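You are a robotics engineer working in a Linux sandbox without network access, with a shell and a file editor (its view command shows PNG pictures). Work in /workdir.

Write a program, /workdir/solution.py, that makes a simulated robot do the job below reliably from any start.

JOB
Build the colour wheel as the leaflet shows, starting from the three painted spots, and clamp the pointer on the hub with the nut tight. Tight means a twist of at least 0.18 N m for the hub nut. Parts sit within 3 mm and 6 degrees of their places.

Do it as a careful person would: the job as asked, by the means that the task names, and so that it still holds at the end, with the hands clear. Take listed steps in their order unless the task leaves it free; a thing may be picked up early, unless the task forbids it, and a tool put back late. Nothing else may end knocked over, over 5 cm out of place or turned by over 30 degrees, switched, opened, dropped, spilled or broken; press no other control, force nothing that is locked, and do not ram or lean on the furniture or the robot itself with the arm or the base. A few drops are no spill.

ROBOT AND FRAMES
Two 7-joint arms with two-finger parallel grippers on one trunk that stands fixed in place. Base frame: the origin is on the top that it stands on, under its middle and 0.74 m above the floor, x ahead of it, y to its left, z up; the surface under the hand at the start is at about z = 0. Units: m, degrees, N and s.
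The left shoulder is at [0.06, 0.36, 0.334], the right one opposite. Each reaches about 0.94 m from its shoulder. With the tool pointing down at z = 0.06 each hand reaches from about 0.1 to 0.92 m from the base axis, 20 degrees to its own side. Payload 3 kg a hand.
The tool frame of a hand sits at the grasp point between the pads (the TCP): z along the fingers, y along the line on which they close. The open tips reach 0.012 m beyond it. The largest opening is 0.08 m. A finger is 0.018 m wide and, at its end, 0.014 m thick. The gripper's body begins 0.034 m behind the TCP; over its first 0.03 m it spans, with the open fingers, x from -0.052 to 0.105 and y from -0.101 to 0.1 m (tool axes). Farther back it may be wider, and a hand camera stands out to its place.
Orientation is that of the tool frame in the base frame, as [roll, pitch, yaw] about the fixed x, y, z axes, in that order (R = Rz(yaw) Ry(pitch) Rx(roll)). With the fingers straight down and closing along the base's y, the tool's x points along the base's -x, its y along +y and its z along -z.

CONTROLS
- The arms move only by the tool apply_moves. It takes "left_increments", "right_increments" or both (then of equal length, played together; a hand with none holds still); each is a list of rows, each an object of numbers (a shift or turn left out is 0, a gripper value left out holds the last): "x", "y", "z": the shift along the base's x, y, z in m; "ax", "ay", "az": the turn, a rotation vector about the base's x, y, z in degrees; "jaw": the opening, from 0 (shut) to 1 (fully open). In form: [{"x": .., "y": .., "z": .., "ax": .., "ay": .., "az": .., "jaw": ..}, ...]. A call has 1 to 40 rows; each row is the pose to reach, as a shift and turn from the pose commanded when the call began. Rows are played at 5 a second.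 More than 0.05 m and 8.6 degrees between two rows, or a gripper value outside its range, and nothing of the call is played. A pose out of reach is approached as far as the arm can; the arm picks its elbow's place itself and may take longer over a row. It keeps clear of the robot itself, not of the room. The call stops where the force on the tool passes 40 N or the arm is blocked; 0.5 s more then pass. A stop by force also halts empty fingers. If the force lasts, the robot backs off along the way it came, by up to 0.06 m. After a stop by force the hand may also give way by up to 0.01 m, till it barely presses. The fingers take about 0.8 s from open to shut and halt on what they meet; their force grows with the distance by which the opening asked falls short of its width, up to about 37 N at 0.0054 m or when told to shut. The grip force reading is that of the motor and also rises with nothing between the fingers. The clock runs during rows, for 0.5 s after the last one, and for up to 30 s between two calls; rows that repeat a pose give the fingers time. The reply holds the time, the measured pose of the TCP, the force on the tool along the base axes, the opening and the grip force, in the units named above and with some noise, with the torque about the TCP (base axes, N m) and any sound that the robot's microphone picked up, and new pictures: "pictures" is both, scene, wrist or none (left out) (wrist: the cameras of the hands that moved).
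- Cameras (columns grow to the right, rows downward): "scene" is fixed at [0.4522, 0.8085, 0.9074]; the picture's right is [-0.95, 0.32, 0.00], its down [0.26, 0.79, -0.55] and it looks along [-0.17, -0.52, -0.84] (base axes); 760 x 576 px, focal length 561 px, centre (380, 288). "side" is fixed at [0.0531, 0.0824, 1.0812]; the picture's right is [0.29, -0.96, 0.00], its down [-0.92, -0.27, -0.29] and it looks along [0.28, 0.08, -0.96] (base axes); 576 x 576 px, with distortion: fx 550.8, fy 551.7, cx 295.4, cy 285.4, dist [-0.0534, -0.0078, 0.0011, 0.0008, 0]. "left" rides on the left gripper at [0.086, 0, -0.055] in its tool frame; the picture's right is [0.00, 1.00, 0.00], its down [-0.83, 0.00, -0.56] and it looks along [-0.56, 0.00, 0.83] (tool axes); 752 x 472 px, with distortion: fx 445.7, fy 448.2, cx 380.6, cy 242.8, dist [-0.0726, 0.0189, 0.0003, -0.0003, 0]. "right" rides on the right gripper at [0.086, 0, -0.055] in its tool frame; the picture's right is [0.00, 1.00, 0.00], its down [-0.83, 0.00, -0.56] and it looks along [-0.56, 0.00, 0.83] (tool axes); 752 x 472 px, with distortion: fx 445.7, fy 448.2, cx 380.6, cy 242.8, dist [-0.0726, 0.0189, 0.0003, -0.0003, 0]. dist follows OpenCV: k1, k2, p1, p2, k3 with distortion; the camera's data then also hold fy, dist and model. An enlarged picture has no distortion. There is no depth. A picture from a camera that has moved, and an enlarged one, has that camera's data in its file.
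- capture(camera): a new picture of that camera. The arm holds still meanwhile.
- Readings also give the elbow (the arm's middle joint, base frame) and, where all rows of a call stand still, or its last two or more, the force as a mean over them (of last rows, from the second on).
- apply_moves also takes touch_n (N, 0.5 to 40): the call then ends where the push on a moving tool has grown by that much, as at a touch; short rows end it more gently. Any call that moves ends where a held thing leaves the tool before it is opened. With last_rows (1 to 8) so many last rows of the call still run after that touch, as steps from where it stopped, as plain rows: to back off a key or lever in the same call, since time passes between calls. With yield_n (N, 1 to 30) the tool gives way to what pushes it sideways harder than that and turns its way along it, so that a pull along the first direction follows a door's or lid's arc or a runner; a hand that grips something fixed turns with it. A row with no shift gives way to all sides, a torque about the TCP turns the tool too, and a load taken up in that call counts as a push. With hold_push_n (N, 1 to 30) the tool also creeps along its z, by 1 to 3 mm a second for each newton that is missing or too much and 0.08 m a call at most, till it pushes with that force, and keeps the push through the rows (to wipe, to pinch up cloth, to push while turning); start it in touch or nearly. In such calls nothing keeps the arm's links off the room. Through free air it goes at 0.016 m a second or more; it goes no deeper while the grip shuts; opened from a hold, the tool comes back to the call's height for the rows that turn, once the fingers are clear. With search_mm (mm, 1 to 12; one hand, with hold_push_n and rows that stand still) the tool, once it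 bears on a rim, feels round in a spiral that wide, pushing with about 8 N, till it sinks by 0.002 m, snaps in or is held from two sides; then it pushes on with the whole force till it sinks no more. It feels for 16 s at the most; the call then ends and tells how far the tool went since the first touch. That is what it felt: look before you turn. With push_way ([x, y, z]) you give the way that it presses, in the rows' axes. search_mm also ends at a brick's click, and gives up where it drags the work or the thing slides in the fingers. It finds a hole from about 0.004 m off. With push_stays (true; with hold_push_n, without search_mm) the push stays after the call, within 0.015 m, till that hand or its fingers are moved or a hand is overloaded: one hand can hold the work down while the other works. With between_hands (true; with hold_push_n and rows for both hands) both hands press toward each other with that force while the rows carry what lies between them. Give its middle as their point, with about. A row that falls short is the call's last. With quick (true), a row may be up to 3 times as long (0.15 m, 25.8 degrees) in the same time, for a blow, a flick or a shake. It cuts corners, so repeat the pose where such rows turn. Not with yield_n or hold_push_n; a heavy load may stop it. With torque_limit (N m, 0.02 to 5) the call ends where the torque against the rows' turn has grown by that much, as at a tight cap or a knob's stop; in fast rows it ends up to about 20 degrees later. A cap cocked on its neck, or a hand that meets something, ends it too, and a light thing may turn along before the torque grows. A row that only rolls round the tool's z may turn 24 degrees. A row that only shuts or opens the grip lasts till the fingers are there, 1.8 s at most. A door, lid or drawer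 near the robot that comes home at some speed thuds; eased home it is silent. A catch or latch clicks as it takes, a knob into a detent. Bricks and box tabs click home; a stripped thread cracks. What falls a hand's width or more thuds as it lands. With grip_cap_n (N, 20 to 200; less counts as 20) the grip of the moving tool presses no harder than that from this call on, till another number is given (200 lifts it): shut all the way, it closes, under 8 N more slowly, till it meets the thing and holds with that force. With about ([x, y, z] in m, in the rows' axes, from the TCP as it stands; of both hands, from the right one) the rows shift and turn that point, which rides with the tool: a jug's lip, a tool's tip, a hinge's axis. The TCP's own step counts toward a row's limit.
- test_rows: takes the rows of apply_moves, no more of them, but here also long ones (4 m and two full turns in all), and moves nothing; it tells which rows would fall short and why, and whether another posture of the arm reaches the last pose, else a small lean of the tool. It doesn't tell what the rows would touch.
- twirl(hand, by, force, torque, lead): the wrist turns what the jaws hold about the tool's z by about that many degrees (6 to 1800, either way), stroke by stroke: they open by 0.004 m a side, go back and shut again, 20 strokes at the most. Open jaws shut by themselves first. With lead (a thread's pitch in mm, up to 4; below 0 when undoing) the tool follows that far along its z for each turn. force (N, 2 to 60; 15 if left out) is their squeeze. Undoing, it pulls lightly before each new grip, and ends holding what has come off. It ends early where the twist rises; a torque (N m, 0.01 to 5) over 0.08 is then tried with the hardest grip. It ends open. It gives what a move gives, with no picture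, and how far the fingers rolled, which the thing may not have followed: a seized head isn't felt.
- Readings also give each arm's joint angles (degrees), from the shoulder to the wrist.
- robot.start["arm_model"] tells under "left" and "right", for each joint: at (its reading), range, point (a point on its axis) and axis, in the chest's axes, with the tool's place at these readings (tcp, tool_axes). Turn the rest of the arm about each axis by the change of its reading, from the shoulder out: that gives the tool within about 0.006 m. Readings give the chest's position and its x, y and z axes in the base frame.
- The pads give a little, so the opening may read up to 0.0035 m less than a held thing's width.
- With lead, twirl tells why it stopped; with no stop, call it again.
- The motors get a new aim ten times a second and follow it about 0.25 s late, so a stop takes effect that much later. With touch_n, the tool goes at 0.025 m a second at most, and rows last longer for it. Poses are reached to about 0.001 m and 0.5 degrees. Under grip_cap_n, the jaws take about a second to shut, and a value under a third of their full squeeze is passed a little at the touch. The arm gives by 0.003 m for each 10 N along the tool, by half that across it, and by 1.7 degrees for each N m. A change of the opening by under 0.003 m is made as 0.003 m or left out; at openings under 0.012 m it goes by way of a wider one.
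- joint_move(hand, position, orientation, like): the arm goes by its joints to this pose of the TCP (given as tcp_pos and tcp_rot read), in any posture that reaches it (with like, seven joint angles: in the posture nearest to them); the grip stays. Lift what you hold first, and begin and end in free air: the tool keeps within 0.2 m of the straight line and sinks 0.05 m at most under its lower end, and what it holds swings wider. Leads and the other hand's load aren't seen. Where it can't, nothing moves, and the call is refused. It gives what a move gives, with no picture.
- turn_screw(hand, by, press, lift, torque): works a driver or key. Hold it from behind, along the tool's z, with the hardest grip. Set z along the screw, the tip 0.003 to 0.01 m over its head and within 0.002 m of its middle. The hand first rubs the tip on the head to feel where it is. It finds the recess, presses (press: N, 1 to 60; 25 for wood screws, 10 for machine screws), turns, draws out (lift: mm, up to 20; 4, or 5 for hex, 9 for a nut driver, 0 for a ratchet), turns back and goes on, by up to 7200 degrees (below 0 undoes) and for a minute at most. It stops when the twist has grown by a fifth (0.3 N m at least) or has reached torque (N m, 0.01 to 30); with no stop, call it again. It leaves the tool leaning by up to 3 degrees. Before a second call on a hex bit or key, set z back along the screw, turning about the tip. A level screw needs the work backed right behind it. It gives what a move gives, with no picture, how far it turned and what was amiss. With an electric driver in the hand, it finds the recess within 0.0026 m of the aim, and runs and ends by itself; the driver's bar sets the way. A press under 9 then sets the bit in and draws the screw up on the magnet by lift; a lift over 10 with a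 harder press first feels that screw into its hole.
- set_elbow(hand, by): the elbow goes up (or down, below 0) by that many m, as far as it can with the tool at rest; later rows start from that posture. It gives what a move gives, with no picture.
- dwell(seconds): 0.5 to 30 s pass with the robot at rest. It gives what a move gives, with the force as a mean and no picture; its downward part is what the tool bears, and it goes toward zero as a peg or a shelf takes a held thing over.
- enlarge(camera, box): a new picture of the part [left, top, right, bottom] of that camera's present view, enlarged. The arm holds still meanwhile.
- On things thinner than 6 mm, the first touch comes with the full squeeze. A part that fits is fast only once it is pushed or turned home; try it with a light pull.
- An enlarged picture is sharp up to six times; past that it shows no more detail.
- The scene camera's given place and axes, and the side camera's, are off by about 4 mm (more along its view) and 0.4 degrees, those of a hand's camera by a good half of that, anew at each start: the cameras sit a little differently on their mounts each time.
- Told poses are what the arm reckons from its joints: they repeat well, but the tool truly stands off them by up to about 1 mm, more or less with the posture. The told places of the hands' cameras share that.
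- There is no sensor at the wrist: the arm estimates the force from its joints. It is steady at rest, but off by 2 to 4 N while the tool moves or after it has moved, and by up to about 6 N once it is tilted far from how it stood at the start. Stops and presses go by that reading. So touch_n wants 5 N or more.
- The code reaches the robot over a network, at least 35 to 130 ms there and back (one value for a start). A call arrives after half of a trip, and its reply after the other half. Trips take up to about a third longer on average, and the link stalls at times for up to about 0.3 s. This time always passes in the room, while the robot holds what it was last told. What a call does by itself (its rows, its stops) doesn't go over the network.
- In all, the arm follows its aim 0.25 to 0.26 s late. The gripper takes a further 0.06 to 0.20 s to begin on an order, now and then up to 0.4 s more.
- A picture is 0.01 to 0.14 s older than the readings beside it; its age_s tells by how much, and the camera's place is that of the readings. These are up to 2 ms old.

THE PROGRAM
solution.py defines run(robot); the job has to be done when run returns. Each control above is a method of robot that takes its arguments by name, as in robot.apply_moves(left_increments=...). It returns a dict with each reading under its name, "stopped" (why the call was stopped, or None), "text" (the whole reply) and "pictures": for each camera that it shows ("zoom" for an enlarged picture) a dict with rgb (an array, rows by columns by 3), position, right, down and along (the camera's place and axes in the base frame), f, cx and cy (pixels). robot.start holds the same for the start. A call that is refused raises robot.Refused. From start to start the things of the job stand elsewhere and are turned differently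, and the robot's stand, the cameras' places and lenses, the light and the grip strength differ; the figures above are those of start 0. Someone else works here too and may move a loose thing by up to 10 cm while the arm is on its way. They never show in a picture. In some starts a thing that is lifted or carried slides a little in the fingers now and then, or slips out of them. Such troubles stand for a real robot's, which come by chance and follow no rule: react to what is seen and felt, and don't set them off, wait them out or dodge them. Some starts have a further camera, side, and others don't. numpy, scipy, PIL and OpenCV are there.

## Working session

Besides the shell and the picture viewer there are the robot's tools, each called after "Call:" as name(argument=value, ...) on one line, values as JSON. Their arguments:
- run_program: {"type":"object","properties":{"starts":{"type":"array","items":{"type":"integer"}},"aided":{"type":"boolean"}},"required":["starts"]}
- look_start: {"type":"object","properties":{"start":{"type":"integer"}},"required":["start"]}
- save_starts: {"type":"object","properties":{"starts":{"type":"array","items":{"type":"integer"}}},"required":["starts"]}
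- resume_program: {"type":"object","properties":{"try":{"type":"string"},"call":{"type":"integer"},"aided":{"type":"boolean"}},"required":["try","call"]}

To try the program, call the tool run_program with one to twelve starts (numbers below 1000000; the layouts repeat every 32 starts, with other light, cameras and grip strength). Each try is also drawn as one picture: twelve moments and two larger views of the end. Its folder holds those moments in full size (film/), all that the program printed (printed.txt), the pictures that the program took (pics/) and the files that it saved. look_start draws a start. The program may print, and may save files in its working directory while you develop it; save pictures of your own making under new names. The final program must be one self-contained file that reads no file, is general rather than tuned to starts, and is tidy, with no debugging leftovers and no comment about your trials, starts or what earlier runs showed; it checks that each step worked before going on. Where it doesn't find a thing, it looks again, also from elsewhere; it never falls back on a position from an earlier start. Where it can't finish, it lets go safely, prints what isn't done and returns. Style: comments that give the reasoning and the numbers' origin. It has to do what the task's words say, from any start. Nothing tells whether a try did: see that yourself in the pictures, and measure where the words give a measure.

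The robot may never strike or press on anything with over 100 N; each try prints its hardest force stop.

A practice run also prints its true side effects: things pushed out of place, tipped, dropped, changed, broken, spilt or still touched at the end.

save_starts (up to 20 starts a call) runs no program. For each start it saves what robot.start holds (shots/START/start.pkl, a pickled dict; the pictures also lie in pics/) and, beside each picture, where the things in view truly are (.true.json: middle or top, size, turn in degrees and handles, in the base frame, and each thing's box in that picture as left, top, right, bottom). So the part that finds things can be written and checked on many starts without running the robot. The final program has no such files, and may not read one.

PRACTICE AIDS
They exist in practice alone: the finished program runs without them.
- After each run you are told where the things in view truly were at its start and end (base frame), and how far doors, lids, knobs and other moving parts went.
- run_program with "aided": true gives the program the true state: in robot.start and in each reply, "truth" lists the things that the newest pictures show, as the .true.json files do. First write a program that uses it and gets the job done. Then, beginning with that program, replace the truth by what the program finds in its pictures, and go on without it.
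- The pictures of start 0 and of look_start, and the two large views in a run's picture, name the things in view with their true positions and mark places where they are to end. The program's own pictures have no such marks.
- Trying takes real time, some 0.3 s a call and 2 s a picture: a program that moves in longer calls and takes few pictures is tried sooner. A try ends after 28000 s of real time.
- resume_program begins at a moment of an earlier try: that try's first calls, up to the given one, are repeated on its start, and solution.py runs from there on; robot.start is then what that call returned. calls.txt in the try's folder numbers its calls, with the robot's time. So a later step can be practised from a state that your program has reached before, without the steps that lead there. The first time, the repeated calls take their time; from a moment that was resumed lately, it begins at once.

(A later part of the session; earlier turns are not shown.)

```bash
cd /workdir && cat src/30_arm.py src/40_parts.py
```

```text
# ---------------------------------------------------------------------------- moving an arm

DOWN = frame(rot=np.diag([-1.0, 1.0, -1.0]))  # fingers down, camera towards the robot
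# The hand camera in the tool frame, with its axes right, down and along the view.
CAMERA = frame((0.086, 0, -0.055), np.array([[0, 1, 0], [-0.828, 0, -0.561], [-0.561, 0, 0.828]]).T)
# Cost of a degree in each joint: the shoulder moves the whole arm, the wrist very little.
JOINT_WEIGHT = np.array([1.0, 1.0, 0.7, 1.0, 0.4, 0.6, 0.3])
SELF_GAP = 0.107  # the controller keeps the hand this far from the axis of an arm's column
TOUCH = 8         # N, twice the error of the force reading during a move
CARRY = 0.085     # height of the TCP on the way: a held tile clears the stud by 1 cm
EMPTY = 0.012     # no grip on a part is as narrow as this


class Arm:
    """One arm: its latest readings, the planning of its moves, and its camera."""

    def __init__(self, robot, side):
        start = robot.start
        self.robot, self.side = robot, side
        self.chain = chain = Chain(start["arm_model"][side], np.array(start["chest position"]),
                                   start["chest axes"])
        self.column = Rod(chain.shoulder * (1, 1, 0), chain.shoulder, SELF_GAP)
        # Balls round elbow, forearm and wrist, as (link, centre at the start, radius).
        balls = [(3, chain.elbow + s * chain.axes[3], 0.065) for s in (-0.04, 0.04)]
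        balls += [(3, chain.elbow + s * (chain.wrist - chain.elbow), 0.07) for s in (0.25, 0.5, 0.75)]
        balls += [(4, chain.wrist + s * chain.axes[5], 0.06) for s in (-0.06, 0, 0.06)]
        balls += [(6, chain.tcp - s * chain.tool[:, 2], 0.055) for s in (0.15, 0.21, 0.26)]
        self.ball_link, centres, self.ball_radius = map(np.array, zip(*balls))
        self.ball_centre = np.c_[centres, np.ones(len(balls))]
        self.mount = np.zeros(6)  # correction of the camera's told pose, in its own frame
        self.white = np.ones(3)   # colour of the grey disc in this camera
        self.load = None          # corners of the thing held, in the tool frame
        self.read(start)
        self.rest = self.q        # where it stands while the other arm works

    def read(self, reply):
        own = {key[len(self.side) + 1:]: value for key, value in reply.items()
               if key.startswith(self.side + "_")}
        rot = Rotation.from_euler("xyz", own["tcp_rot"], degrees=True).as_matrix()
        self.pose = frame(own["tcp_pos"], rot)
        self.q = np.array(own["joint angles"], float)
        self.force = np.array(own["contact_force"], float)
        self.opening = own["opening"]
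        self.stopped = reply["stopped"]
        if self.load is not None and self.opening < EMPTY:
            self.load = None
            raise Setback("a part slipped out of the fingers")
        return reply

    def as_obstacles(self):
        """The resting arm, with the 3 cm that the controller keeps between the arms."""
        chain, moved = self.chain, self.chain.links(self.rest)[0]
        axle = moved[0, :3, :3] @ chain.axes[1] * 0.045
        joints = [chain.shoulder, place(moved[2], chain.elbow), place(moved[4], chain.wrist),
                  place(moved[6], chain.tcp - 0.2 * chain.tool[:, 2]), place(moved[6], chain.tcp)]
        return [self.column, Rod(chain.shoulder - axle, chain.shoulder + axle, 0.1),
                *(Rod(a, b, r) for a, b, r in zip(joints, joints[1:], (0.1, 0.13, 0.12, 0.14)))]

    # ---- planning

    def link_clearance(self, room, q):
        moved = self.chain.links(q)[:, self.ball_link]
        return clearance(room, (moved @ self.ball_centre[..., None])[..., :3, 0], self.ball_radius)

    def clearance(self, room, q):
        hand = hand_clearance(room, self.chain.forward(q), hand_points(self.opening, self.load))
        return np.minimum(hand, self.link_clearance(room, q))

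    def postures(self, room, poses):
        """Postures at the first pose from which the arm can go on through the others.

        Returns a few (cost, posture), cheapest first. Straight moves let the elbow sink back
        into the arm's plane, so postures with joint 3 near zero cost least.
        """
        first = now = None
        for pose in poses:
            q = self.chain.inverse(pose)
            q = q[(self.chain.slack(q) > 4) & (np.abs(q[:, 2]) < 75)]
            q = q[self.link_clearance(room, q) > 0] if len(q) else q
            if not len(q):
                return []
            if first is None:
                first, now, slack = q, q, self.chain.slack(q)
                continue
            # A straight move takes the nearest posture; one further off is another branch.
            change = np.abs(now[:, None] - q[None]).max(-1)
            fine = change.min(1) < 35
            first, now = first[fine], q[change.argmin(1)[fine]]
            slack = np.minimum(slack[fine], self.chain.slack(now))
        cost = (np.abs(first[:, 2]) + 0.25 * np.abs(first[:, 4]) + 3 * np.maximum(15 - slack, 0)
                + 0.1 * np.linalg.norm((first - self.q) * JOINT_WEIGHT, axis=1))
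        best = []
        for i in np.argsort(cost):
            if len(best) < 3 and all(np.abs(first[i] - q).max() > 60 for _, q in best):
                best.append((cost[i], first[i]))
        return best

    def passable(self, room, a, b):
        """Whether turning the joints evenly from a to b keeps clear, and a load low and level."""
        q = np.linspace(a, b, 3 + int(np.abs((b - a) * JOINT_WEIGHT).max() / 1.5))
        if self.load is not None:
            poses = self.chain.forward(q)
            for track, allowed in ((poses[:, 2, 3], 0.02), (poses[:, 2, 2], 0.1)):
                if np.abs(track - np.linspace(track[0], track[-1], len(q))).max() > allowed:
                    return False
        gaps = self.clearance(room, q)
        return gaps.min() >= min(0.012, gaps[0] - 0.002, gaps[-1] - 0.002) and gaps.min() > -0.01

    def halfway(self, room, a, b):
        """Clear postures near the middle of a and b, with the tool's height and slant between."""
        ends, middle = self.chain.forward([a, b]), self.chain.forward((a + b) / 2)[0]
        axis = unit(ends[:, :3, 2].sum(0))
        level = Rotation.align_vectors([axis], [middle[:3, 2]])[0].as_matrix()
        middle = frame((*middle[:2, 3], ends[:, 2, 3].mean()), level @ middle[:3, :3])
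        shifts = np.concatenate([[0 * Z]] + [np.r_[ring(r, 8), [r * Z]] for r in (0.03, 0.07, 0.12, 0.2)])
        poses = np.array([frame(shift) @ middle for shift in shifts])
        poses = poses[hand_clearance(room, poses, hand_points(self.opening, self.load)) > 0.02]
        found = []
        for pose in poses[:8]:
            q = self.chain.inverse(pose, 4.0)
            q = q[self.chain.slack(q) > 3]
            off = np.linalg.norm((q - (a + b) / 2) * JOINT_WEIGHT, axis=1)
            for i in np.argsort(off)[:8:2]:
                if self.link_clearance(room, q[i])[0] > 0.012:
                    found.append((off[i], q[i]))
                    break
        return [q for _, q in sorted(found, key=lambda item: item[0])[:2]]

    def route(self, room, a, b, depth=4):
        """Postures that lead from a to b, found by bending the way at its middle; or None."""
        if self.passable(room, a, b):
            return [b]
        for via in self.halfway(room, a, b) if depth else []:
            first = self.route(room, a, via, depth - 1)
            second = first and self.route(room, via, b, depth - 1)
            if second:
                return first + second
        return None

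    # ---- moving

    def travel(self, room, plans):
        """Go to the first pose of the best plan; a plan is (cost, poses to be reached in turn).

        Returns the index of the plan taken, or None where none can be reached.
        """
        options = [(cost + extra, i, q) for i, (extra, poses) in enumerate(plans)
                   for cost, q in self.postures(room, poses)]
        for _, i, goal in sorted(options, key=lambda option: option[0])[:8]:
            way = self.route(room, self.q, goal)
            while way:
                skip = next((k for k in range(len(way) - 1, 0, -1)
                             if self.passable(room, self.q, way[k])), 0)
                way = way[skip + 1:] if self.swing(way[skip]) else None
            if way is not None:
                return i
        return None

    def swing(self, goal):
        """Turn the joints evenly to a posture. With a load, a long move may only be taken in parts."""
        for _ in range(5):
            share = next((share for share in (1, 0.7, 0.5, 0.3, 0.15)
                          if self.joint_move(self.q + share * (goal - self.q))), None)
            if share in (1, None):
                break
            self.note("split", None, share=share, q=self.q, goal=goal)
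        if share != 1: self.note("refused", None, a=self.q, b=goal)
        return share == 1

    def joint_move(self, q):
        pose = self.chain.forward(q)[0]
        euler = Rotation.from_matrix(pose[:3, :3]).as_euler("xyz", degrees=True)
        try:
            self.read(self.robot.joint_move(hand=self.side, position=pose[:3, 3].tolist(),
                                            orientation=euler.tolist(), like=q.tolist()))
        except self.robot.Refused:
            return False
        if self.stopped:
            raise Setback(self.stopped)
        return True

    def rows(self, goal, stride=0.03):
        """Rows for a straight move from the measured pose, which takes up the arm's sag."""
        step = unscrew(frame(goal[:3, 3] - self.pose[:3, 3], goal[:3, :3] @ self.pose[:3, :3].T))
        count = int(max(np.linalg.norm(step[:3]) / stride, np.linalg.norm(step[3:]) / 7)) + 1
        return [dict(zip(("x", "y", "z", "ax", "ay", "az"), (step * k / count).tolist()))
                for k in range(1, count + 1)]

    def play(self, rows, **options):
        return self.read(self.robot.apply_moves(**{self.side + "_increments": rows}, **options))

    def slide(self, goal):
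        """A straight move through free air."""
        self.play(self.rows(goal))
        if self.stopped or distance(self.pose, goal) > 0.004:
            raise Setback(self.stopped or "the arm fell short of its aim")

    def lower(self, goal, beyond=0.0):
        """Go down to a pose or a little beyond, stopping at a touch; gives the height left over."""
        self.play(self.rows(raised(goal, -beyond), 0.005), touch_n=TOUCH)
        return self.pose[2, 3] - goal[2, 3]

    def rise(self):
        """Straight up to carrying height."""
        self.play(self.rows(raised(self.pose, max(CARRY - self.pose[2, 3], 0.04))))

    def set_jaw(self, opening):
        self.play([{"jaw": float(np.clip(opening / FULL_JAW, 0, 1))}])

    def look(self):
        """A picture after a still row, so that it is not older than the end of the last move."""
        return View(self, self.play([{"z": 0.0}], pictures="wrist")["pictures"][self.side])


# ---------------------------------------------------------------------------- the parts

BEVEL = 0.00018


class Shape:
    """A flat part: an outline (anticlockwise, in the plane of its top face) and a thickness."""

    def __init__(self, outline, thickness, period, spacing=0.003):
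        self.top = np.c_[np.array(outline, float)[:, :2], np.zeros(len(outline))]
        self.thickness = thickness
        self.period = period  # it looks the same after this turn
        self.corners = np.r_[self.top, self.top - thickness * Z]
        sides = np.roll(self.top, -1, 0) - self.top
        counts = np.maximum(np.linalg.norm(sides, axis=1) / spacing - 1, 0).round().astype(int)
        # Points along the top edges, each with the outward direction of its side.
        self.edge = np.concatenate([np.linspace(corner, corner + side, count + 2)[1:-1]
                                    for corner, side, count in zip(self.top, sides, counts)])
        self.outward = np.repeat(unit(np.cross(sides, Z)), counts, 0)
        # The edges are rounded, so they show this far inside the sharp outline.
        self.edge -= BEVEL * (self.outward + Z)
        self.foot = self.edge - (thickness - 3 * BEVEL) * Z


def trapezium(depth, long, short):
    """A tile, with x pointing to its long side, which faces outwards on the disc."""
    outline = [(depth, -long), (depth, long), (-depth, short), (-depth, -short)]
    return Shape(np.array(outline) / 2, 0.013, 360)


HUE = trapezium(0.042, 0.0645, 0.042)
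TINT = trapezium(0.031, 0.0647, 0.0289)
POINTER = Shape([(0.08, -0.0015), (0.08, 0.0015), (0.02, 0.013), (-0.02, 0.013),
                 (-0.08, 0.0015), (-0.08, -0.0015), (-0.02, -0.013), (0.02, -0.013)], 0.008, 180)
NUT = Shape(ring(0.014, 12, 15), 0.016, 30, 0.0018)

LEAFLET = 0.42, 0.3  # an A3 sheet

# The disc's frame lies in the plane of the ribs' tops, with x towards the yellow spot.
DISC_RADIUS = 0.144
FLOOR, MAT = -0.0042, -0.0132  # heights of the pockets' floor and of the mat
RIB = 0.003                    # width of a rib
BOSS, STUD = (0.012, 0.0128), (0.004, 0.0348)  # radius and top
# The two rings of pockets: number of sides, and distances of the inner and outer rib's middle.
RINGS = {HUE: (12, 0.084, 0.13), TINT: (6, 0.027, 0.062)}


def rib_points():
    """Points along the middle of all ribs, away from the junctions, and directions across them."""
    points, across = [], []
    for sides, inner, outer in RINGS.values():
        half = np.pi / sides
        for out, corner in zip(ring(1, sides), ring(1, sides, 180 / sides)):
            for reach, count in ((outer, 7), (inner, 5)):
                for share in np.linspace(-0.7, 0.7, count):
                    points.append(reach * (out + share * np.tan(half) * np.cross(Z, out)))
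                    across.append(out)
            for share in np.linspace(0.2, 0.8, 6):
                points.append((inner + share * (outer - inner)) / np.cos(half) * corner)
                across.append(np.cross(Z, corner))
    return np.array(points), np.array(across)


RIB_POINTS, RIB_ACROSS = rib_points()


# Each part's shape and the hue angle (degrees) and saturation of its top under white light.
PARTS = {
    "yellow": (HUE, 51, 0.75), "yellow-orange": (HUE, 37, 0.68), "orange": (HUE, 20, 0.70),
    "red-orange": (HUE, 6, 0.70), "red": (HUE, -3, 0.74), "red-violet": (HUE, -34, 0.59),
    "violet": (HUE, -98, 0.58), "blue-violet": (HUE, -117, 0.55), "blue": (HUE, -136, 0.68),
    "blue-green": (HUE, -175, 0.6), "green": (HUE, 135, 0.6), "yellow-green": (HUE, 80, 0.6),
    "primrose": (TINT, 55, 0.31), "peach": (TINT, 26, 0.36), "rose": (TINT, -12, 0.40),
    "lilac": (TINT, -100, 0.28), "sky": (TINT, -145, 0.37), "mint": (TINT, 135, 0.28),
    "pointer": (POINTER, 0, 0.0), "nut": (NUT, 42, 0.67)}
SHAPES = {name: shape for name, (shape, _, _) in PARTS.items()}
```

```bash
cd /workdir && cat src/50_view.py
```

```text
# ---------------------------------------------------------------------------- pictures

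FAINT = 0.02  # a weaker change of colour from pixel to pixel, as a share, may be mere grain


class View:
    """One picture of a hand camera."""

    def __init__(self, arm, picture):
        self.arm, self.tool = arm, arm.pose
        axes = np.array([picture[key] for key in ("right", "down", "along")], float).T
        self.told = frame(picture["position"], Rotation.from_matrix(axes).as_matrix())
        self.focal = np.array([picture["f"], picture.get("fy", picture["f"])], float)
        self.centre = np.array([picture["cx"], picture["cy"]], float)
        self.lens = np.array(picture.get("dist", np.zeros(5)), float)
        self.rgb = picture["rgb"].astype(np.float32)
        self.size = np.array(self.rgb.shape[1::-1])
        self.fingers = [place(self.tool, finger) for finger in fingers(arm.opening + 0.001)]

    @property
    def pose(self):
        return self.told @ screw(self.arm.mount)

    def project(self, points, pose=None):
        local = place(inv(self.pose if pose is None else pose), points)
        x, y = np.moveaxis(local[..., :2] / np.maximum(local[..., 2:], 1e-3), -1, 0)
        k1, k2, p1, p2, k3 = self.lens
        r = np.minimum(x * x + y * y, 1.6)  # the lens model folds back far outside the picture
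        gain = 1 + r * (k1 + r * (k2 + r * k3))
        bent = [x * gain + 2 * p1 * x * y + p2 * (r + 2 * x * x),
                y * gain + 2 * p2 * x * y + p1 * (r + 2 * y * y)]
        return np.clip(np.stack(bent, -1) * self.focal + self.centre, -1e4, 1e4)

    def ground(self, pixels, height):
        """Where the rays through some pixels meet a level plane."""
        flat = (np.array(pixels, float).reshape(-1, 1, 2) - self.centre) / self.focal
        flat = cv2.undistortPoints(flat, np.eye(3), self.lens).reshape(-1, 2)
        rays, eye = np.c_[flat, np.ones(len(flat))] @ self.pose[:3, :3].T, self.pose[:3, 3]
        return eye + rays * (height - eye[2]) / np.minimum(rays[:, 2:], -1e-3)

    def sample(self, pixels, image=None):
        image = self.rgb if image is None else image
        grid = pixels.reshape(len(pixels), -1, 2).astype(np.float32)
        return cv2.remap(image, grid, None, cv2.INTER_LINEAR).reshape(pixels.shape[:-1] + image.shape[2:])

    def outline(self, corners):
        """A mask of the pixels that a convex body covers."""
        hull = cv2.convexHull(np.round(self.project(corners)).astype(np.int32))
        return cv2.fillConvexPoly(np.zeros(self.rgb.shape[:2], np.uint8), hull, 1)

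    def unhidden(self, bodies=()):
        """A mask that is 1 off the picture's border, the fingers and the given bodies."""
        hidden = np.pad(np.zeros(self.size[::-1] - 2, np.uint8), 1, constant_values=1)
        for corners in [*self.fingers, *bodies]:
            hidden |= self.outline(corners)
        return 1.0 - cv2.dilate(hidden, np.ones((7, 7))).astype(np.float32)

    def shows(self, points, unhidden):
        return self.sample(self.project(points)[:, None], unhidden)[:, 0] > 0.99

    def colour(self, shape, pose, unhidden):
        """The colour of a part's top, taken near its edge, where there is no lettering."""
        points = place(pose, shape.edge - 0.003 * shape.outward)
        points = points[self.shows(points, unhidden)]
        return np.median(self.sample(self.project(points)[:, None]), (0, 1)) if len(points) else np.zeros(3)

    def tone(self, rgb):
        """A colour as a complex number, freed of the camera's cast: hue as angle, saturation as length."""
        rgb = rgb / self.arm.white * self.arm.white.mean()
        return rgb @ np.exp(2j * np.pi / 3 * np.arange(3)) / (rgb.max(-1) + 1)

    def slopes(self, points, across, along, reach, unhidden):
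        """Colour slopes on short lines that cross an edge at the given points.

        Returns the points' pixels, the lines' directions, the offsets along them (pixels),
        the slopes (points x offsets x colours; zero where hidden) and the colours themselves.
        """
        pixels = self.project(points)
        tangent = unit(self.project(points + 1e-3 * along) - pixels)
        normal = tangent[:, ::-1] * (1, -1)
        normal *= np.sign(dot(normal, self.project(points + 1e-3 * across) - pixels))[:, None]
        offsets = np.arange(-int(2 * reach) - 8, int(2 * reach) + 9) / 2
        grid = (pixels[:, None, None] + offsets[:, None, None] * normal[:, None, None]
                + np.linspace(-2, 2, 5)[:, None] * tangent[:, None, None])
        colours = self.sample(grid).mean(2)
        slopes = ndimage.gaussian_filter1d(colours, 1.6, 1, order=1) * 2
        return pixels, normal, offsets, slopes * self.sample(grid[:, :, 2], unhidden)[..., None], colours

    def pixel_size(self, point):
        return np.linalg.norm(point - self.told[:3, 3]) / self.focal[0]


def peaks(strength, weight, offsets, reach):
    """In each row the peak within reach that the weights favour: its offset and its own strength."""
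    before, top, after = strength[:, :-2], strength[:, 1:-1], strength[:, 2:]
    score = np.where((top >= before) & (top > after), (strength * weight)[:, 1:-1], 0)
    score *= np.abs(offsets[1:-1]) <= reach
    exact = offsets[1:-1] + 0.25 * (after - before) / np.maximum(2 * top - before - after, 1e-9)
    best = np.arange(len(score)), score.argmax(1)
    return exact[best], np.where(score[best] > 0.05 * top[best], top[best], 0)


@dataclass
class Matches:
    """Model points whose edges were found in a picture, at these pixels, along these normals."""
    view: View
    points: np.ndarray
    pixels: np.ndarray
    normals: np.ndarray
    sought: int           # how many telling points should have been visible
    telling: np.ndarray   # which of the points found are of that kind

    @classmethod
    def none(cls, view):
        return cls(view, np.zeros((0, 3)), np.zeros((0, 2)), np.zeros((0, 2)), 0, np.zeros(0, bool))

    def confirmed(self, pose, tolerance):
        """The share of the telling points that lie within so many pixels of their places."""
        return np.sum(self.telling & (np.abs(self.misses(pose)) < tolerance)) / max(self.sought, 1)

    def misses(self, pose, camera=None):
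        return dot(self.view.project(place(pose, self.points), camera) - self.pixels, self.normals)


def match_ribs(view, disc, reach, unhidden):
    """A rib's top is a light band between two shadows: a rise and a fall one rib width apart."""
    points, across = place(disc, RIB_POINTS), RIB_ACROSS @ disc[:3, :3].T
    flanks = [points - across * RIB / 2, points + across * RIB / 2]
    visible = view.shows(flanks[0], unhidden) & view.shows(flanks[1], unhidden)
    if not visible.any():
        return Matches.none(view)
    reach = max(reach / view.pixel_size(disc[:3, 3]), 1.5)
    strength = []
    for flank, sign in zip(flanks, (1, -1)):
        _, normals, offsets, slopes, colours = view.slopes(
            flank[visible], across[visible], np.cross(disc[:3, 2], across[visible]), reach, unhidden)
        strength.append(np.maximum(sign * slopes.mean(2) / (colours.mean((1, 2))[:, None] + 8), 0))
    offset, score = peaks(np.sqrt(strength[0] * strength[1]), 1.0, offsets, reach)
    found = score > 0.012
    pixels = view.project(points[visible]) + offset[:, None] * normals
    return Matches(view, RIB_POINTS[visible][found], pixels[found], normals[found], visible.sum(), found[found])


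def solve(misses, spread, start=None, noise=0.5):
    """Robust least squares, each unknown held near zero by its spread.

    misses(unknowns) gives distances in pixels, which scatter by noise; larger ones count less.
    """
    spread = np.array(spread, float)
    x = np.zeros(len(spread)) if start is None else start / spread
    for scale in (4, 2, 1, 1):
        miss = misses(x * spread) / noise
        slope = np.stack([(misses((x + 0.01 * e) * spread) / noise - miss) / 0.01
                          for e in np.eye(len(x))], 1)
        weighted = slope.T / (1 + (miss / (2 * scale)) ** 2)
        x = x - np.linalg.solve(weighted @ slope + np.eye(len(x)), weighted @ miss + x)
    return x * spread


def match_edges(view, shape, pose, reach, unhidden, with_foot=True):
    """Find a part's top edges, and the lower edges of the sides that face the camera.

    Only the outline is telling: the edge between the top and a side is often too faint to see.
    """
    facing = dot(shape.outward, place(inv(pose), view.pose[:3, 3]) - shape.edge) > 0.02
    facing &= with_foot
    points = np.r_[shape.edge, shape.foot[facing]]
    outward = np.r_[shape.outward, shape.outward[facing]] @ pose[:3, :3].T
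    telling = np.r_[~facing, facing[facing]]
    visible = view.shows(place(pose, points), unhidden)
    if not visible.any():
        return Matches.none(view)
    points, outward, telling = points[visible], outward[visible], telling[visible]
    reach = max(reach / view.pixel_size(pose[:3, 3]), 1.5)
    pixels, normals, offsets, slopes, colours = view.slopes(
        place(pose, points), outward, np.cross(pose[:3, 2], outward), reach, unhidden)
    strength = np.linalg.norm(slopes, axis=2) / (colours.max((1, 2))[:, None] + 10)
    # A top edge has the top's colour just inside it; a lower edge has a darker side there.
    top, inside = view.colour(shape, pose, unhidden), np.roll(colours, 5, 1)
    like = np.exp(-(np.linalg.norm(inside - top, axis=2) / (top.max() + 10) / 0.3) ** 2)
    weight = np.where(points[:, 2:] > -0.001, 0.15 + 0.85 * like, 1 - 0.7 * like)
    if shape is not POINTER:  # in light and shade alike, some of the part's hue is left
        weight *= np.clip(2.5 * (view.tone(inside) / (view.tone(top) + 1e-6)).real - 0.25, 0, 1)
    offset, raw = peaks(strength, weight * np.exp(-0.5 * (offsets / reach) ** 2), offsets, reach)
    found = raw > FAINT
    view.dbg = raw, telling
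    pixels = pixels + offset[:, None] * normals
    return Matches(view, points[found], pixels[found], normals[found], telling.sum(), telling[found])


def search(view, edge, across, period, height, least):
    """Level poses at which the model's edges lie on edges of the picture; the best come first.

    The picture is redrawn as seen from above. Edge directions are compared as doubled angles,
    so it does not matter which side of an edge is the lighter one.
    """
    step, radius = 0.0015, np.linalg.norm(edge, axis=1).max()
    middle = view.ground(view.centre, height)[0]
    count = int(min(1.1 * np.linalg.norm(middle - view.pose[:3, 3]), 0.4) / step)
    span = np.arange(-count, count + 1) * step
    pixels = view.project(middle + lattice(span, span, [0]).reshape(len(span), len(span), 3))
    above = view.sample(pixels, cv2.GaussianBlur(view.rgb, (0, 0), 0.4 * step / view.pixel_size(middle)))
    dx, dy = np.gradient(above, axis=(0, 1))
    doubled = ((dx + 1j * dy) ** 2).sum(2) / (above.max(2) + 10) ** 2
    doubled *= view.sample(pixels, view.unhidden()) / (np.abs(doubled) + 0.004)
    field = cv2.GaussianBlur(np.dstack([doubled.real, doubled.imag]).astype(np.float32), (0, 0), 0.8)
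    half = int(radius / step) + 2
    field = np.pad(field, ((half, half), (half, half), (0, 0)))
    yaws = np.linspace(0, period, int(np.radians(period) * radius / 0.0035) + 1, endpoint=False)
    best, best_yaw = np.zeros((2, len(span), len(span)), np.float32)
    for yaw in yaws:
        template = np.zeros((2 * half + 1, 2 * half + 1, 2), np.float32)
        cells = np.round(place(spin(yaw), edge)[:, :2] / step).astype(int) + half
        angle = 2 * (np.arctan2(across[:, 1], across[:, 0]) + np.radians(yaw))
        np.add.at(template, tuple(cells.T), np.c_[np.cos(angle), np.sin(angle)] / len(edge))
        score = cv2.matchTemplate(field, template, cv2.TM_CCORR)
        best_yaw[score > best] = yaw
        best = np.maximum(best, score)
    spots = np.argwhere((best == ndimage.maximum_filter(best, 7)) & (best > least))
    return [frame(middle + (span[i], span[j], 0)) @ spin(best_yaw[i, j])
            for i, j in sorted(spots, key=lambda spot: -best[tuple(spot)])]


def fit_part(view, shape, guess, spread, reach, unhidden, with_foot=True):
    """Refine a part's pose; also gives the share of its visible edges that the picture confirms."""
    # From close by, it is the rounding of the edges that limits the fit, not the pixels.
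    step, noise = np.zeros(6), max(0.5, 0.00025 / view.pixel_size(guess[:3, 3]))
    for share in (1, 0.5, 0.25):
        found = match_edges(view, shape, guess @ screw(step), share * reach, unhidden, with_foot)
        if len(found.points) < 10:
            return guess, 0.0
        step = solve(lambda s: found.misses(guess @ screw(s)), spread, step, noise)
    pose = guess @ screw(step)
    return pose, found.confirmed(pose, 2 * noise)


def find_leaflet(views, disc):
    """The pose of the leaning sheet, or None: origin mid-way along its lower edge, z up the sheet.

    Its white margin is lighter than the table and the mat. The lower edge gives distance and
    turn, then the two side edges give the sideways place and the lean.
    """
    masks = [view.unhidden() for view in views]
    lights = [np.log(cv2.blur(view.rgb.min(2), (3, 3)) + 8) for view in views]

    def best(poses, inner, outer):
        poses = np.array(poses)
        total = count = 0
        for view, mask, light in zip(views, masks, lights):
            a, b = (view.project(p @ poses[:, :3, :3].transpose(0, 2, 1) + poses[:, None, :3, 3])
                    for p in (inner, outer))
            seen = view.sample(a, mask) * view.sample(b, mask) > 0.99
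            total = total + (seen * np.clip(view.sample(a, light) - view.sample(b, light), -0.6, 0.6)).sum(1)
            count = count + seen.sum(1)
        score = total / (count + 5)
        return poses[score > score.max() - 0.01].mean(0), score.max()

    along, up = np.linspace(-0.18, 0.18, 25), np.linspace(0.01, 0.12, 12)
    foot, first = best([frame((disc[0, 3] + x, disc[1, 3], disc[2, 3] + MAT)) @ spin(yaw)
                        for x in np.arange(DISC_RADIUS, 0.35, 0.002) for yaw in np.arange(-15, 15.1, 0.5)],
                       lattice([0.002], along, [0.003]), lattice([-0.003], along, [0]))
    half = LEAFLET[0] / 2
    pose, second = best([foot @ frame(y * Y) @ spin(lean, Y)
                         for y in np.arange(-0.15, 0.15, 0.002) for lean in range(10, 46)],
                        lattice([0], (0.003 - half, half - 0.003), up),
                        lattice([0], (-0.003 - half, half + 0.003), up))
    return screw(unscrew(pose)) if min(first, second) > 0.15 else None
```

```bash
cd /workdir && cat src/60_grips.py src/70_scene.py
```

```text
# ---------------------------------------------------------------------------- grips

@dataclass(eq=False)
class Grip:
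    tool: np.ndarray  # the tool's pose in the part's frame
    width: float
    cost: float
    firm: bool        # on two parallel faces, near the middle: good enough to fit the part with


def list_grips(shape, depth, shifts, leans):
    """Grips on every pair of sides that face each other well enough, the best first.

    The hand may shift along the sides and lean about the line on which the fingers close.
    depth is how far the finger tips go down the sides.
    """
    ends = np.stack([shape.top, np.roll(shape.top, -1, 0)], 1)
    normals = unit(np.cross(ends[:, 1] - ends[:, 0], Z))
    rim = np.linspace(ends[:, 0], ends[:, 1], 60).reshape(-1, 3)
    grips = []
    for i, j in itertools.permutations(range(len(ends)), 2):
        wedge = np.degrees(np.arccos(np.clip(-normals[i] @ normals[j], -1, 1)))
        if wedge > (61 if len(ends) == 4 else 1):  # the pads' friction holds a wedge of 60 degrees
            continue
        closing = unit(normals[i] - normals[j])
        sideways = np.cross(Z, closing)
        low, high = np.sort(ends[[i, j]] @ sideways, 1).T
        for shift, lean in itertools.product(shifts, leans):
            if not low.max() + 0.002 <= shift <= high.min() - 0.002:
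                continue
            reach = rim[np.abs(rim @ sideways - shift) <= 0.009] @ closing
            if np.ptp(reach) > 0.07:
                continue
            height = TIP * np.cos(np.radians(lean)) + 0.009 * abs(np.sin(np.radians(lean))) - depth
            middle = shift * sideways + (reach.min() + reach.max()) / 2 * closing + height * Z
            tool = frame(middle, np.array([sideways, closing, -Z]).T) @ spin(lean, Y)
            grips.append(Grip(tool, np.ptp(reach), 3 * wedge + 4000 * abs(shift) + 3 * abs(lean),
                              wedge < 1 and abs(shift) < 0.013))
    return sorted(grips, key=lambda grip: grip.cost)


# A seated tile stands 8.8 mm above the ribs, so the tips may go 7 mm down its sides. On a tint
# they go less far, or the thick part of the inner finger would meet the stud.
SHIFTS, LEANS = np.arange(-5, 6) * 0.006, (0, -10, 10, -20, 20)
GRIPS = {HUE: list_grips(HUE, 0.0065, SHIFTS, LEANS), TINT: list_grips(TINT, 0.0055, SHIFTS, LEANS),
         POINTER: list_grips(POINTER, 0.007, [0], LEANS), NUT: list_grips(NUT, 0.009, [0], LEANS)}


# ---------------------------------------------------------------------------- what lies where

# The leaflet's steps. The hues run round the disc in the order of PARTS, from yellow by way of
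# red to blue, and each tint lies inside the hue that it is made from.
STEPS = (("yellow", "red", "blue"), ("orange", "violet", "green"),
         ("yellow-orange", "red-orange", "red-violet", "blue-violet", "blue-green", "yellow-green"),
         ("primrose", "peach", "rose", "lilac", "sky", "mint"), ("pointer",), ("nut",))
RIB_HEIGHT = 0.0174           # of the ribs' tops above the table: mat, disc and rib together
LEVELS = (0.0, 0.012, 0.022)  # above the mat: a part may also lie on the ribs or on seated tiles


def places(sense):
    """Each part's pose in the disc's frame; sense is 1 where red lies anticlockwise of yellow."""
    found = {"pointer": frame((BOSS[1] + POINTER.thickness) * Z),
             "nut": frame((BOSS[1] + POINTER.thickness + NUT.thickness) * Z)}
    for shape, (sides, inner, outer) in RINGS.items():
        for k, name in enumerate(name for name in PARTS if SHAPES[name] is shape):
            found[name] = (spin(sense * k * 360 / sides)
                           @ frame(((inner + outer) / 2, 0, FLOOR + shape.thickness)))
    return found


def colour_miss(name, colour):
    """How unlike a part's colour a measured chroma is; up to about 3 for the part itself."""
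    _, hue, saturation = PARTS[name]
    if saturation == 0:
        return abs(colour) / 0.1
    turned = wrap(np.degrees(np.angle(colour)) - hue)
    # Glare washes a colour out but keeps its hue.
    faded = np.log((abs(colour) + 0.02) / (saturation + 0.02))
    return np.hypot(turned / (2 + 1 / saturation), faded / 0.22)


def camera_over(point, height, yaw, tip):
    """The tool pose from which the camera sees a point; at tip = 34 the tool is upright."""
    return frame(point) @ spin(yaw) @ spin(-tip, X) @ frame(height * Z) @ spin(180, X) @ inv(CAMERA)


class Scene:
    """What is known of the table, and the looking that keeps it up to date."""

    def __init__(self, robot):
        self.robot = robot
        self.arms = [Arm(robot, "left"), Arm(robot, "right")]
        self.busy = None     # the arm that is away from its resting place
        self.disc = None     # the disc's pose
        self.leaflet = None  # the leaflet's pose
        self.places = {}     # name: pose in the disc's frame where the part belongs
        self.loose = {}      # name: pose where it was last seen
        self.seated = {}     # name: pose in the disc's frame where it was put

    def note(self, *a, **k):
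        pass

    # ---- the room

    def room(self, arm, without=(), disc=None):
        """The obstacles for one arm. Till they are measured, leaflet and parts get a wide berth."""
        other = self.arms[arm is self.arms[0]]
        disc = self.disc if disc is None else disc
        room = MAST + FENCE + [arm.column] + other.as_obstacles()
        if self.leaflet is None:
            sheet = np.r_[lattice([0.45], (-2, 2), [0]), lattice([0.6], (-2, 2), [0.3])]
        else:
            sheet = place(self.leaflet, lattice([0], np.array([-0.5, 0.5]) * LEAFLET[0], (0, LEAFLET[1])))
        back = sheet[:, 0].max() + 0.03  # the wall stands just behind the leaflet
        room += [Solid(np.r_[sheet, sheet * (0, 1, 1) + back * X, sheet * (0, 1, 0) + back * X], 0.005),
                 Solid(lattice((back, 2), (-2, 2), (-1, 2)))]
        if disc is None:
            return room + [Solid(lattice((-2, 2), (-2, 2), (-1, 0.06)))]
        room.append(Solid(lattice((-2, 2), (-2, 2), (-1, disc[2, 3] + MAT))))
        for radius, top in ((DISC_RADIUS, 0), BOSS, STUD):
            room.append(Solid(place(disc, np.r_[ring(radius, 24) + top * Z, ring(radius, 24) + MAT * Z])))
        parts = {**self.loose, **{name: disc @ pose for name, pose in self.seated.items()}}
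        return room + [Solid(place(pose, SHAPES[name].corners))
                       for name, pose in parts.items() if name not in without]

    def go(self, arm, plans):
        """Move one arm, after sending the other to rest. Returns the index of the plan taken."""
        if self.busy not in (None, arm):
            self.park(self.busy)
        self.busy = arm
        return arm.travel(self.room(arm), plans)

    def park(self, arm):
        """Rest an arm, raised and turned away from the work."""
        base = arm.chain.shoulder * (1, 1, 0)
        plans = [(2 * (70 - away), [frame(base) @ spin(away * np.sign(base[1])) @ frame((0.36, 0, 0.34)) @ DOWN])
                 for away in (70, 55, 40)]
        if arm.travel(self.room(arm), plans) is None:
            raise Setback(f"the {arm.side} arm finds no way to its resting place")
        arm.rest, self.busy = arm.q, None

    def look_at(self, arm, point, height, yaws=range(0, 360, 30), tips=(0, 17, 34)):
        """A picture of a point from the handiest of several sides, or None if none is in reach."""
        tips = tips if arm.load is None else (34,)
        plans = [(tips.index(tip) * 20, [camera_over(point, height, yaw, tip)])
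                 for yaw in yaws for tip in tips]
        return None if self.go(arm, plans) is None else arm.look()

    # ---- the disc

    def covers(self, view, without=None):
        """The bodies that may hide the wheel in a view: the hub, its parts, and the hand's load."""
        bodies = [] if view.arm.load is None else [place(view.tool, view.arm.load)]
        if without == "nut":
            return bodies
        bodies += [place(self.disc, np.r_[ring(radius, 8) + top * Z, ring(radius, 8)])
                   for radius, top in (BOSS, STUD)[without == "pointer":]]
        return bodies + [place(self.disc @ pose, SHAPES[name].corners) for name, pose in self.seated.items()
                         if SHAPES[name] not in RINGS and name != without]

    def match_disc(self, view, disc, reach):
        """Matches of the ribs that are still to be seen, and of the tiles seated between them."""
        covers = self.covers(view)
        tiles = [(SHAPES[name], pose) for name, pose in self.seated.items() if SHAPES[name] in RINGS]
        bodies = [place(disc @ pose, shape.corners) for shape, pose in tiles]
        found = [match_ribs(view, disc, reach, view.unhidden(covers + bodies))]
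        unhidden = view.unhidden(covers)
        for shape, pose in tiles:
            edges = match_edges(view, shape, disc @ pose, reach, unhidden, False)
            found.append(replace(edges, points=place(pose, edges.points)))
        return Matches(view, *(np.concatenate([getattr(m, key) for m in found])
                               for key in ("points", "pixels", "normals")),
                       sum(m.sought for m in found), np.concatenate([m.telling for m in found]))

    def fit_disc(self, view, guess, slack=0.001):
        """The disc's pose as this view shows it, or None where it is not near the guess."""
        step = np.zeros(6)
        for reach in (3 * slack, 2 * slack, 0.0012, 0.0008):
            found = self.match_disc(view, guess @ screw(step), reach)
            if len(found.points) < 25:
                self.note("disc few", view, n=len(found.points))
                return None
            step = solve(lambda s: found.misses(guess @ screw(s)),
                         (slack, slack, slack / 2, 0.1, 0.1, 400 * slack), step)
        pose = guess @ screw(step)
        # Seated tiles lie up to 0.6 mm off the middle of their pockets.
        allowed = 1 + 0.0006 / view.pixel_size(pose[:3, 3]) * (found.points[:, 2] > 0.001)
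        quality = found.confirmed(pose, allowed)
        self.note("disc", view, n=found.sought, q=quality, step=step * [1e3, 1e3, 1e3, 1, 1, 1])
        return pose if quality > 0.6 else None

    def follow_disc(self, view, slack=0.001):
        """Take the disc's pose from the newest view, which shares the arm's present error."""
        pose = self.fit_disc(view, frame((*self.disc[:2, 3], RIB_HEIGHT)) @ spin(heading(self.disc)), slack)
        if pose is None:
            raise Setback("the disc is not where it was")
        self.disc = pose

    def search_disc(self, view):
        """Find the disc anew in a view. The three primaries tell its turn: their spots or tiles."""
        for guess in search(view, RIB_POINTS, RIB_ACROSS, 60, RIB_HEIGHT, 0.1)[:3]:
            options = []
            for sense, k in itertools.product((-1, 1), range(6)):
                disc, layout = guess @ spin(60 * k), self.places or places(sense)
                misses = []
                for name in STEPS[0]:
                    spot = disc @ layout[name] @ frame((0 if name in self.seated else -HUE.thickness) * Z)
                    points = place(spot, ring(0.015 if name in self.seated else 0.005, 12))
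                    if view.shows(points, view.unhidden()).all():
                        colour = np.median(view.sample(view.project(points)[:, None]), (0, 1))
                        misses.append(abs(view.tone(colour) - 0.7 * np.exp(1j * np.radians(PARTS[name][1]))))
                if len(misses) >= 2:
                    options.append((np.mean(misses), disc, layout))
            miss, disc, layout = min(options, key=lambda option: option[0], default=(1, None, None))
            before, self.disc = self.disc, disc
            self.disc = self.fit_disc(view, disc, 0.003) if miss < 0.35 else None
            if self.disc is not None:
                self.places = layout
                return True
            self.disc = before
        return False

    def find_disc(self, arm):
        """Look for the disc where it was, then all over the table in front of the robot."""
        spots = [] if self.disc is None else [(self.disc[:3, 3], 0.33)]
        for point, height in spots + [((0.33, y, 0), 0.45) for y in (0.25, 0, 0.5, -0.25)]:
            view = self.look_at(arm, point, height)
            if view and self.search_disc(view):
                return view
        raise Setback("the disc is not to be seen")

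    def calibrate(self, arm):
        """Find how the camera really sits on the hand, and its white, from views of the disc.

        Views from all sides separate the camera's sideways offset from the disc's place, and
        views at two slants do so for the offset along the tool.
        """
        views = [self.look_at(arm, self.disc[:3, 3], height, range(yaw - 30, yaw + 31, 15), tips)
                 for yaw, height, tips in ((90, 0.3, (0, 17)), (0, 0.2, (34, 17)), (270, 0.24, (0, 17, 34)),
                                           (180, 0.2, (34, 17)), (90, 0.17, (34,)))]
        views = [view for view in views if view]
        poses = [self.fit_disc(view, self.disc, 0.003) for view in views]
        found = [self.match_disc(v, pose, 0.001) for v, pose in zip(views, poses) if pose is not None]
        if len(found) < max(len(views) - 1, 3):
            raise Setback(f"the {arm.side} camera gets too few good views of the disc")
        level = frame((*self.disc[:2, 3], RIB_HEIGHT)) @ spin(heading(self.disc))
        # Unknowns: the disc, the mount, and for each view the arm's own error of about 0.3 mm.
        x = solve(lambda x: np.concatenate([
            m.misses(frame(x[12 + 3 * k:15 + 3 * k]) @ level @ screw(x[:6]), m.view.told @ screw(x[6:12]))
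            for k, m in enumerate(found)]),
            [0.005, 0.005, 0.0004, 0.05, 0.05, 1, 0.003, 0.003, 0.005] + [0.3] * 3 + [0.0003] * 3 * len(found),
            noise=0.3)
        self.disc, arm.mount = level @ screw(x[:6]), x[6:12]
        self.note("mount", None, n=len(found), mount=arm.mount * [1e3, 1e3, 1e3, 1, 1, 1], disc=unscrew(self.disc) * [1e3, 1e3, 1e3, 1, 1, 1])
        grey = np.concatenate([m.view.sample(m.pixels[:, None])[:, 0] for m in found])
        arm.white = np.median(grey[grey.max(1) < 245], 0)

    def sits(self, view, name):
        """Whether a view shows a part in its place. On a rib, a tile has a corner 4 mm too high."""
        shape, goal = SHAPES[name], self.disc @ self.seated[name]
        spread = {POINTER: (0.0005, 0.0005, 0.002, 1, 1, 4), NUT: (0.0003, 0.0003, 0.004, 1, 1, 15)}
        pose, quality = fit_part(view, shape, goal, spread.get(shape, (0.0006, 0.0006, 0.002, 3, 3, 1)),
                                 0.003, view.unhidden(self.covers(view, name)), False)
        off = inv(goal) @ pose
        lift = (place(off, shape.top) - shape.top)[:, 2].max()
        self.note("check", view, name=name, q=quality, pose=pose, lift=lift * 1e3, d=unscrew(off) * [1e3, 1e3, 1e3, 1, 1, 1])
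        return (quality > 0.6 and lift < 0.0025 and np.linalg.norm(off[:2, 3]) < 0.002
                and (shape is NUT or abs(heading(off)) < 5))

    # ---- the loose parts

    def resting(self, shape):
        """The height of a part's top as it lies on the mat; the pointer lies on two rests."""
        return self.disc[2, 3] + MAT + (0.016 if shape is POINTER else shape.thickness)

    def notice(self, views, levels=LEVELS[:1]):
        """Look for the parts in some views and record where they lie. Returns the names found."""
        seen = []
        shapes = [shape for shape in GRIPS if any(SHAPES[name] is shape for name in PARTS.keys() - self.seated)]
        for view, shape, level in itertools.product(views, shapes, levels):
            unhidden = view.unhidden()
            kin = [name for name in PARTS if SHAPES[name] is shape]
            for guess in search(view, shape.edge, shape.outward, shape.period,
                                self.resting(shape) + level, 0.35)[:40]:
                colour = view.colour(shape, guess, unhidden)
                tone = view.tone(colour)
                if (min(colour_miss(name, tone) for name in kin) > 5
                        or shape is POINTER and colour.max() > 0.7 * view.arm.white.max()
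                        or shape is NUT and self.on_mark(guess)):
                    continue
                roll = 1 if shape is POINTER else 4  # the pointer is too narrow to show its roll
                local = place(inv(self.disc), guess[:3, 3])
                sunk = np.hypot(*local[:2]) < DISC_RADIUS and local[2] < shape.thickness - 0.002
                pose, quality = fit_part(view, shape, guess, (0.003, 0.003, 0.002, roll, 4, 5), 0.004,
                                         unhidden, not sunk)
                share = view.shows(place(pose, shape.edge), unhidden).mean()
                if quality > 0.8 and share > 0.7:
                    seen.append((quality + 0.2 * share, shape, pose, tone))
        distinct = []
        for item in sorted(seen, key=lambda item: -item[0]):
            if all(np.linalg.norm((item[2] - other[2])[:2, 3]) > 0.02 for other in distinct):
                distinct.append(item)
        # Each name goes to one thing only; nearness to its last place settles close colours.
        known = {**self.loose, **{name: self.disc @ pose for name, pose in self.seated.items()}}
        cost = np.array([[colour_miss(name, tone) - 2 * (name in known and distance(known[name], pose) < 0.02)
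                          if SHAPES[name] is shape else 99 for name in PARTS]
                         for _, shape, pose, tone in distinct]).reshape(-1, len(PARTS))
        found = []
        for i, j in zip(*linear_sum_assignment(np.minimum(cost, 6))):
            name = list(PARTS)[j]
            if cost[i, j] < 5 and name not in self.seated:
                self.loose[name] = distinct[i][2]
                found.append(name)
                self.note("part", None, name=name, pose=distinct[i][2], cost=cost[i, j], q=distinct[i][0], tone=(np.degrees(np.angle(distinct[i][3])), abs(distinct[i][3])))
        return found

    def on_mark(self, pose):
        """The boss and the painted spots are as round and as wide as the nut."""
        marks = [self.disc] + [self.disc @ self.places[name] for name in STEPS[0]]
        return any(np.linalg.norm((pose - mark)[:2, 3]) < 0.01 for mark in marks)

    def hunt(self, name, last=None):
        """Look for a part from above: round where it was last, then over the whole table."""
        spots = [self.disc[:3, 3] + (x, y, 0) for y in (0.3, 0, -0.3, 0.5, -0.5) for x in (-0.1, 0.08)]
        if last is not None:
            last = np.r_[last[:2], self.disc[2, 3]]
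            spots = [last] + sorted(spots, key=lambda spot: np.linalg.norm(spot - last))
        self.loose.pop(name, None)
        for spot in spots:
            nearer = sorted(self.arms, key=lambda arm: abs(np.linalg.norm(spot - arm.chain.shoulder) - 0.6))
            view = self.look_at(nearer[0], spot, 0.3) or self.look_at(nearer[1], spot, 0.3)
            if view and (name in self.notice([view]) or name in self.notice([view], LEVELS)):
                return
        raise Setback(f"the {name} is not to be found")

    def survey(self):
        """Find the disc, calibrate both cameras on it, and find the leaflet and the parts."""
        views = [self.find_disc(self.arms[0])]
        for arm, side in zip(self.arms, (1, -1)):
            self.calibrate(arm)
            if self.leaflet is None:
                views.append(self.look_at(arm, self.disc[:3, 3] + 0.2 * X, 0.42, (90, 75, 105), (34, 17)))
                self.leaflet = find_leaflet([view for view in views if view], self.disc)
                self.note("leaflet", None, pose=self.leaflet)
            views += [self.look_at(arm, self.disc[:3, 3] + (x, side * 0.3, 0), 0.36, (90, 270))
                      for x in (0.06, -0.08)]
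        self.notice([view for view in views if view])
```

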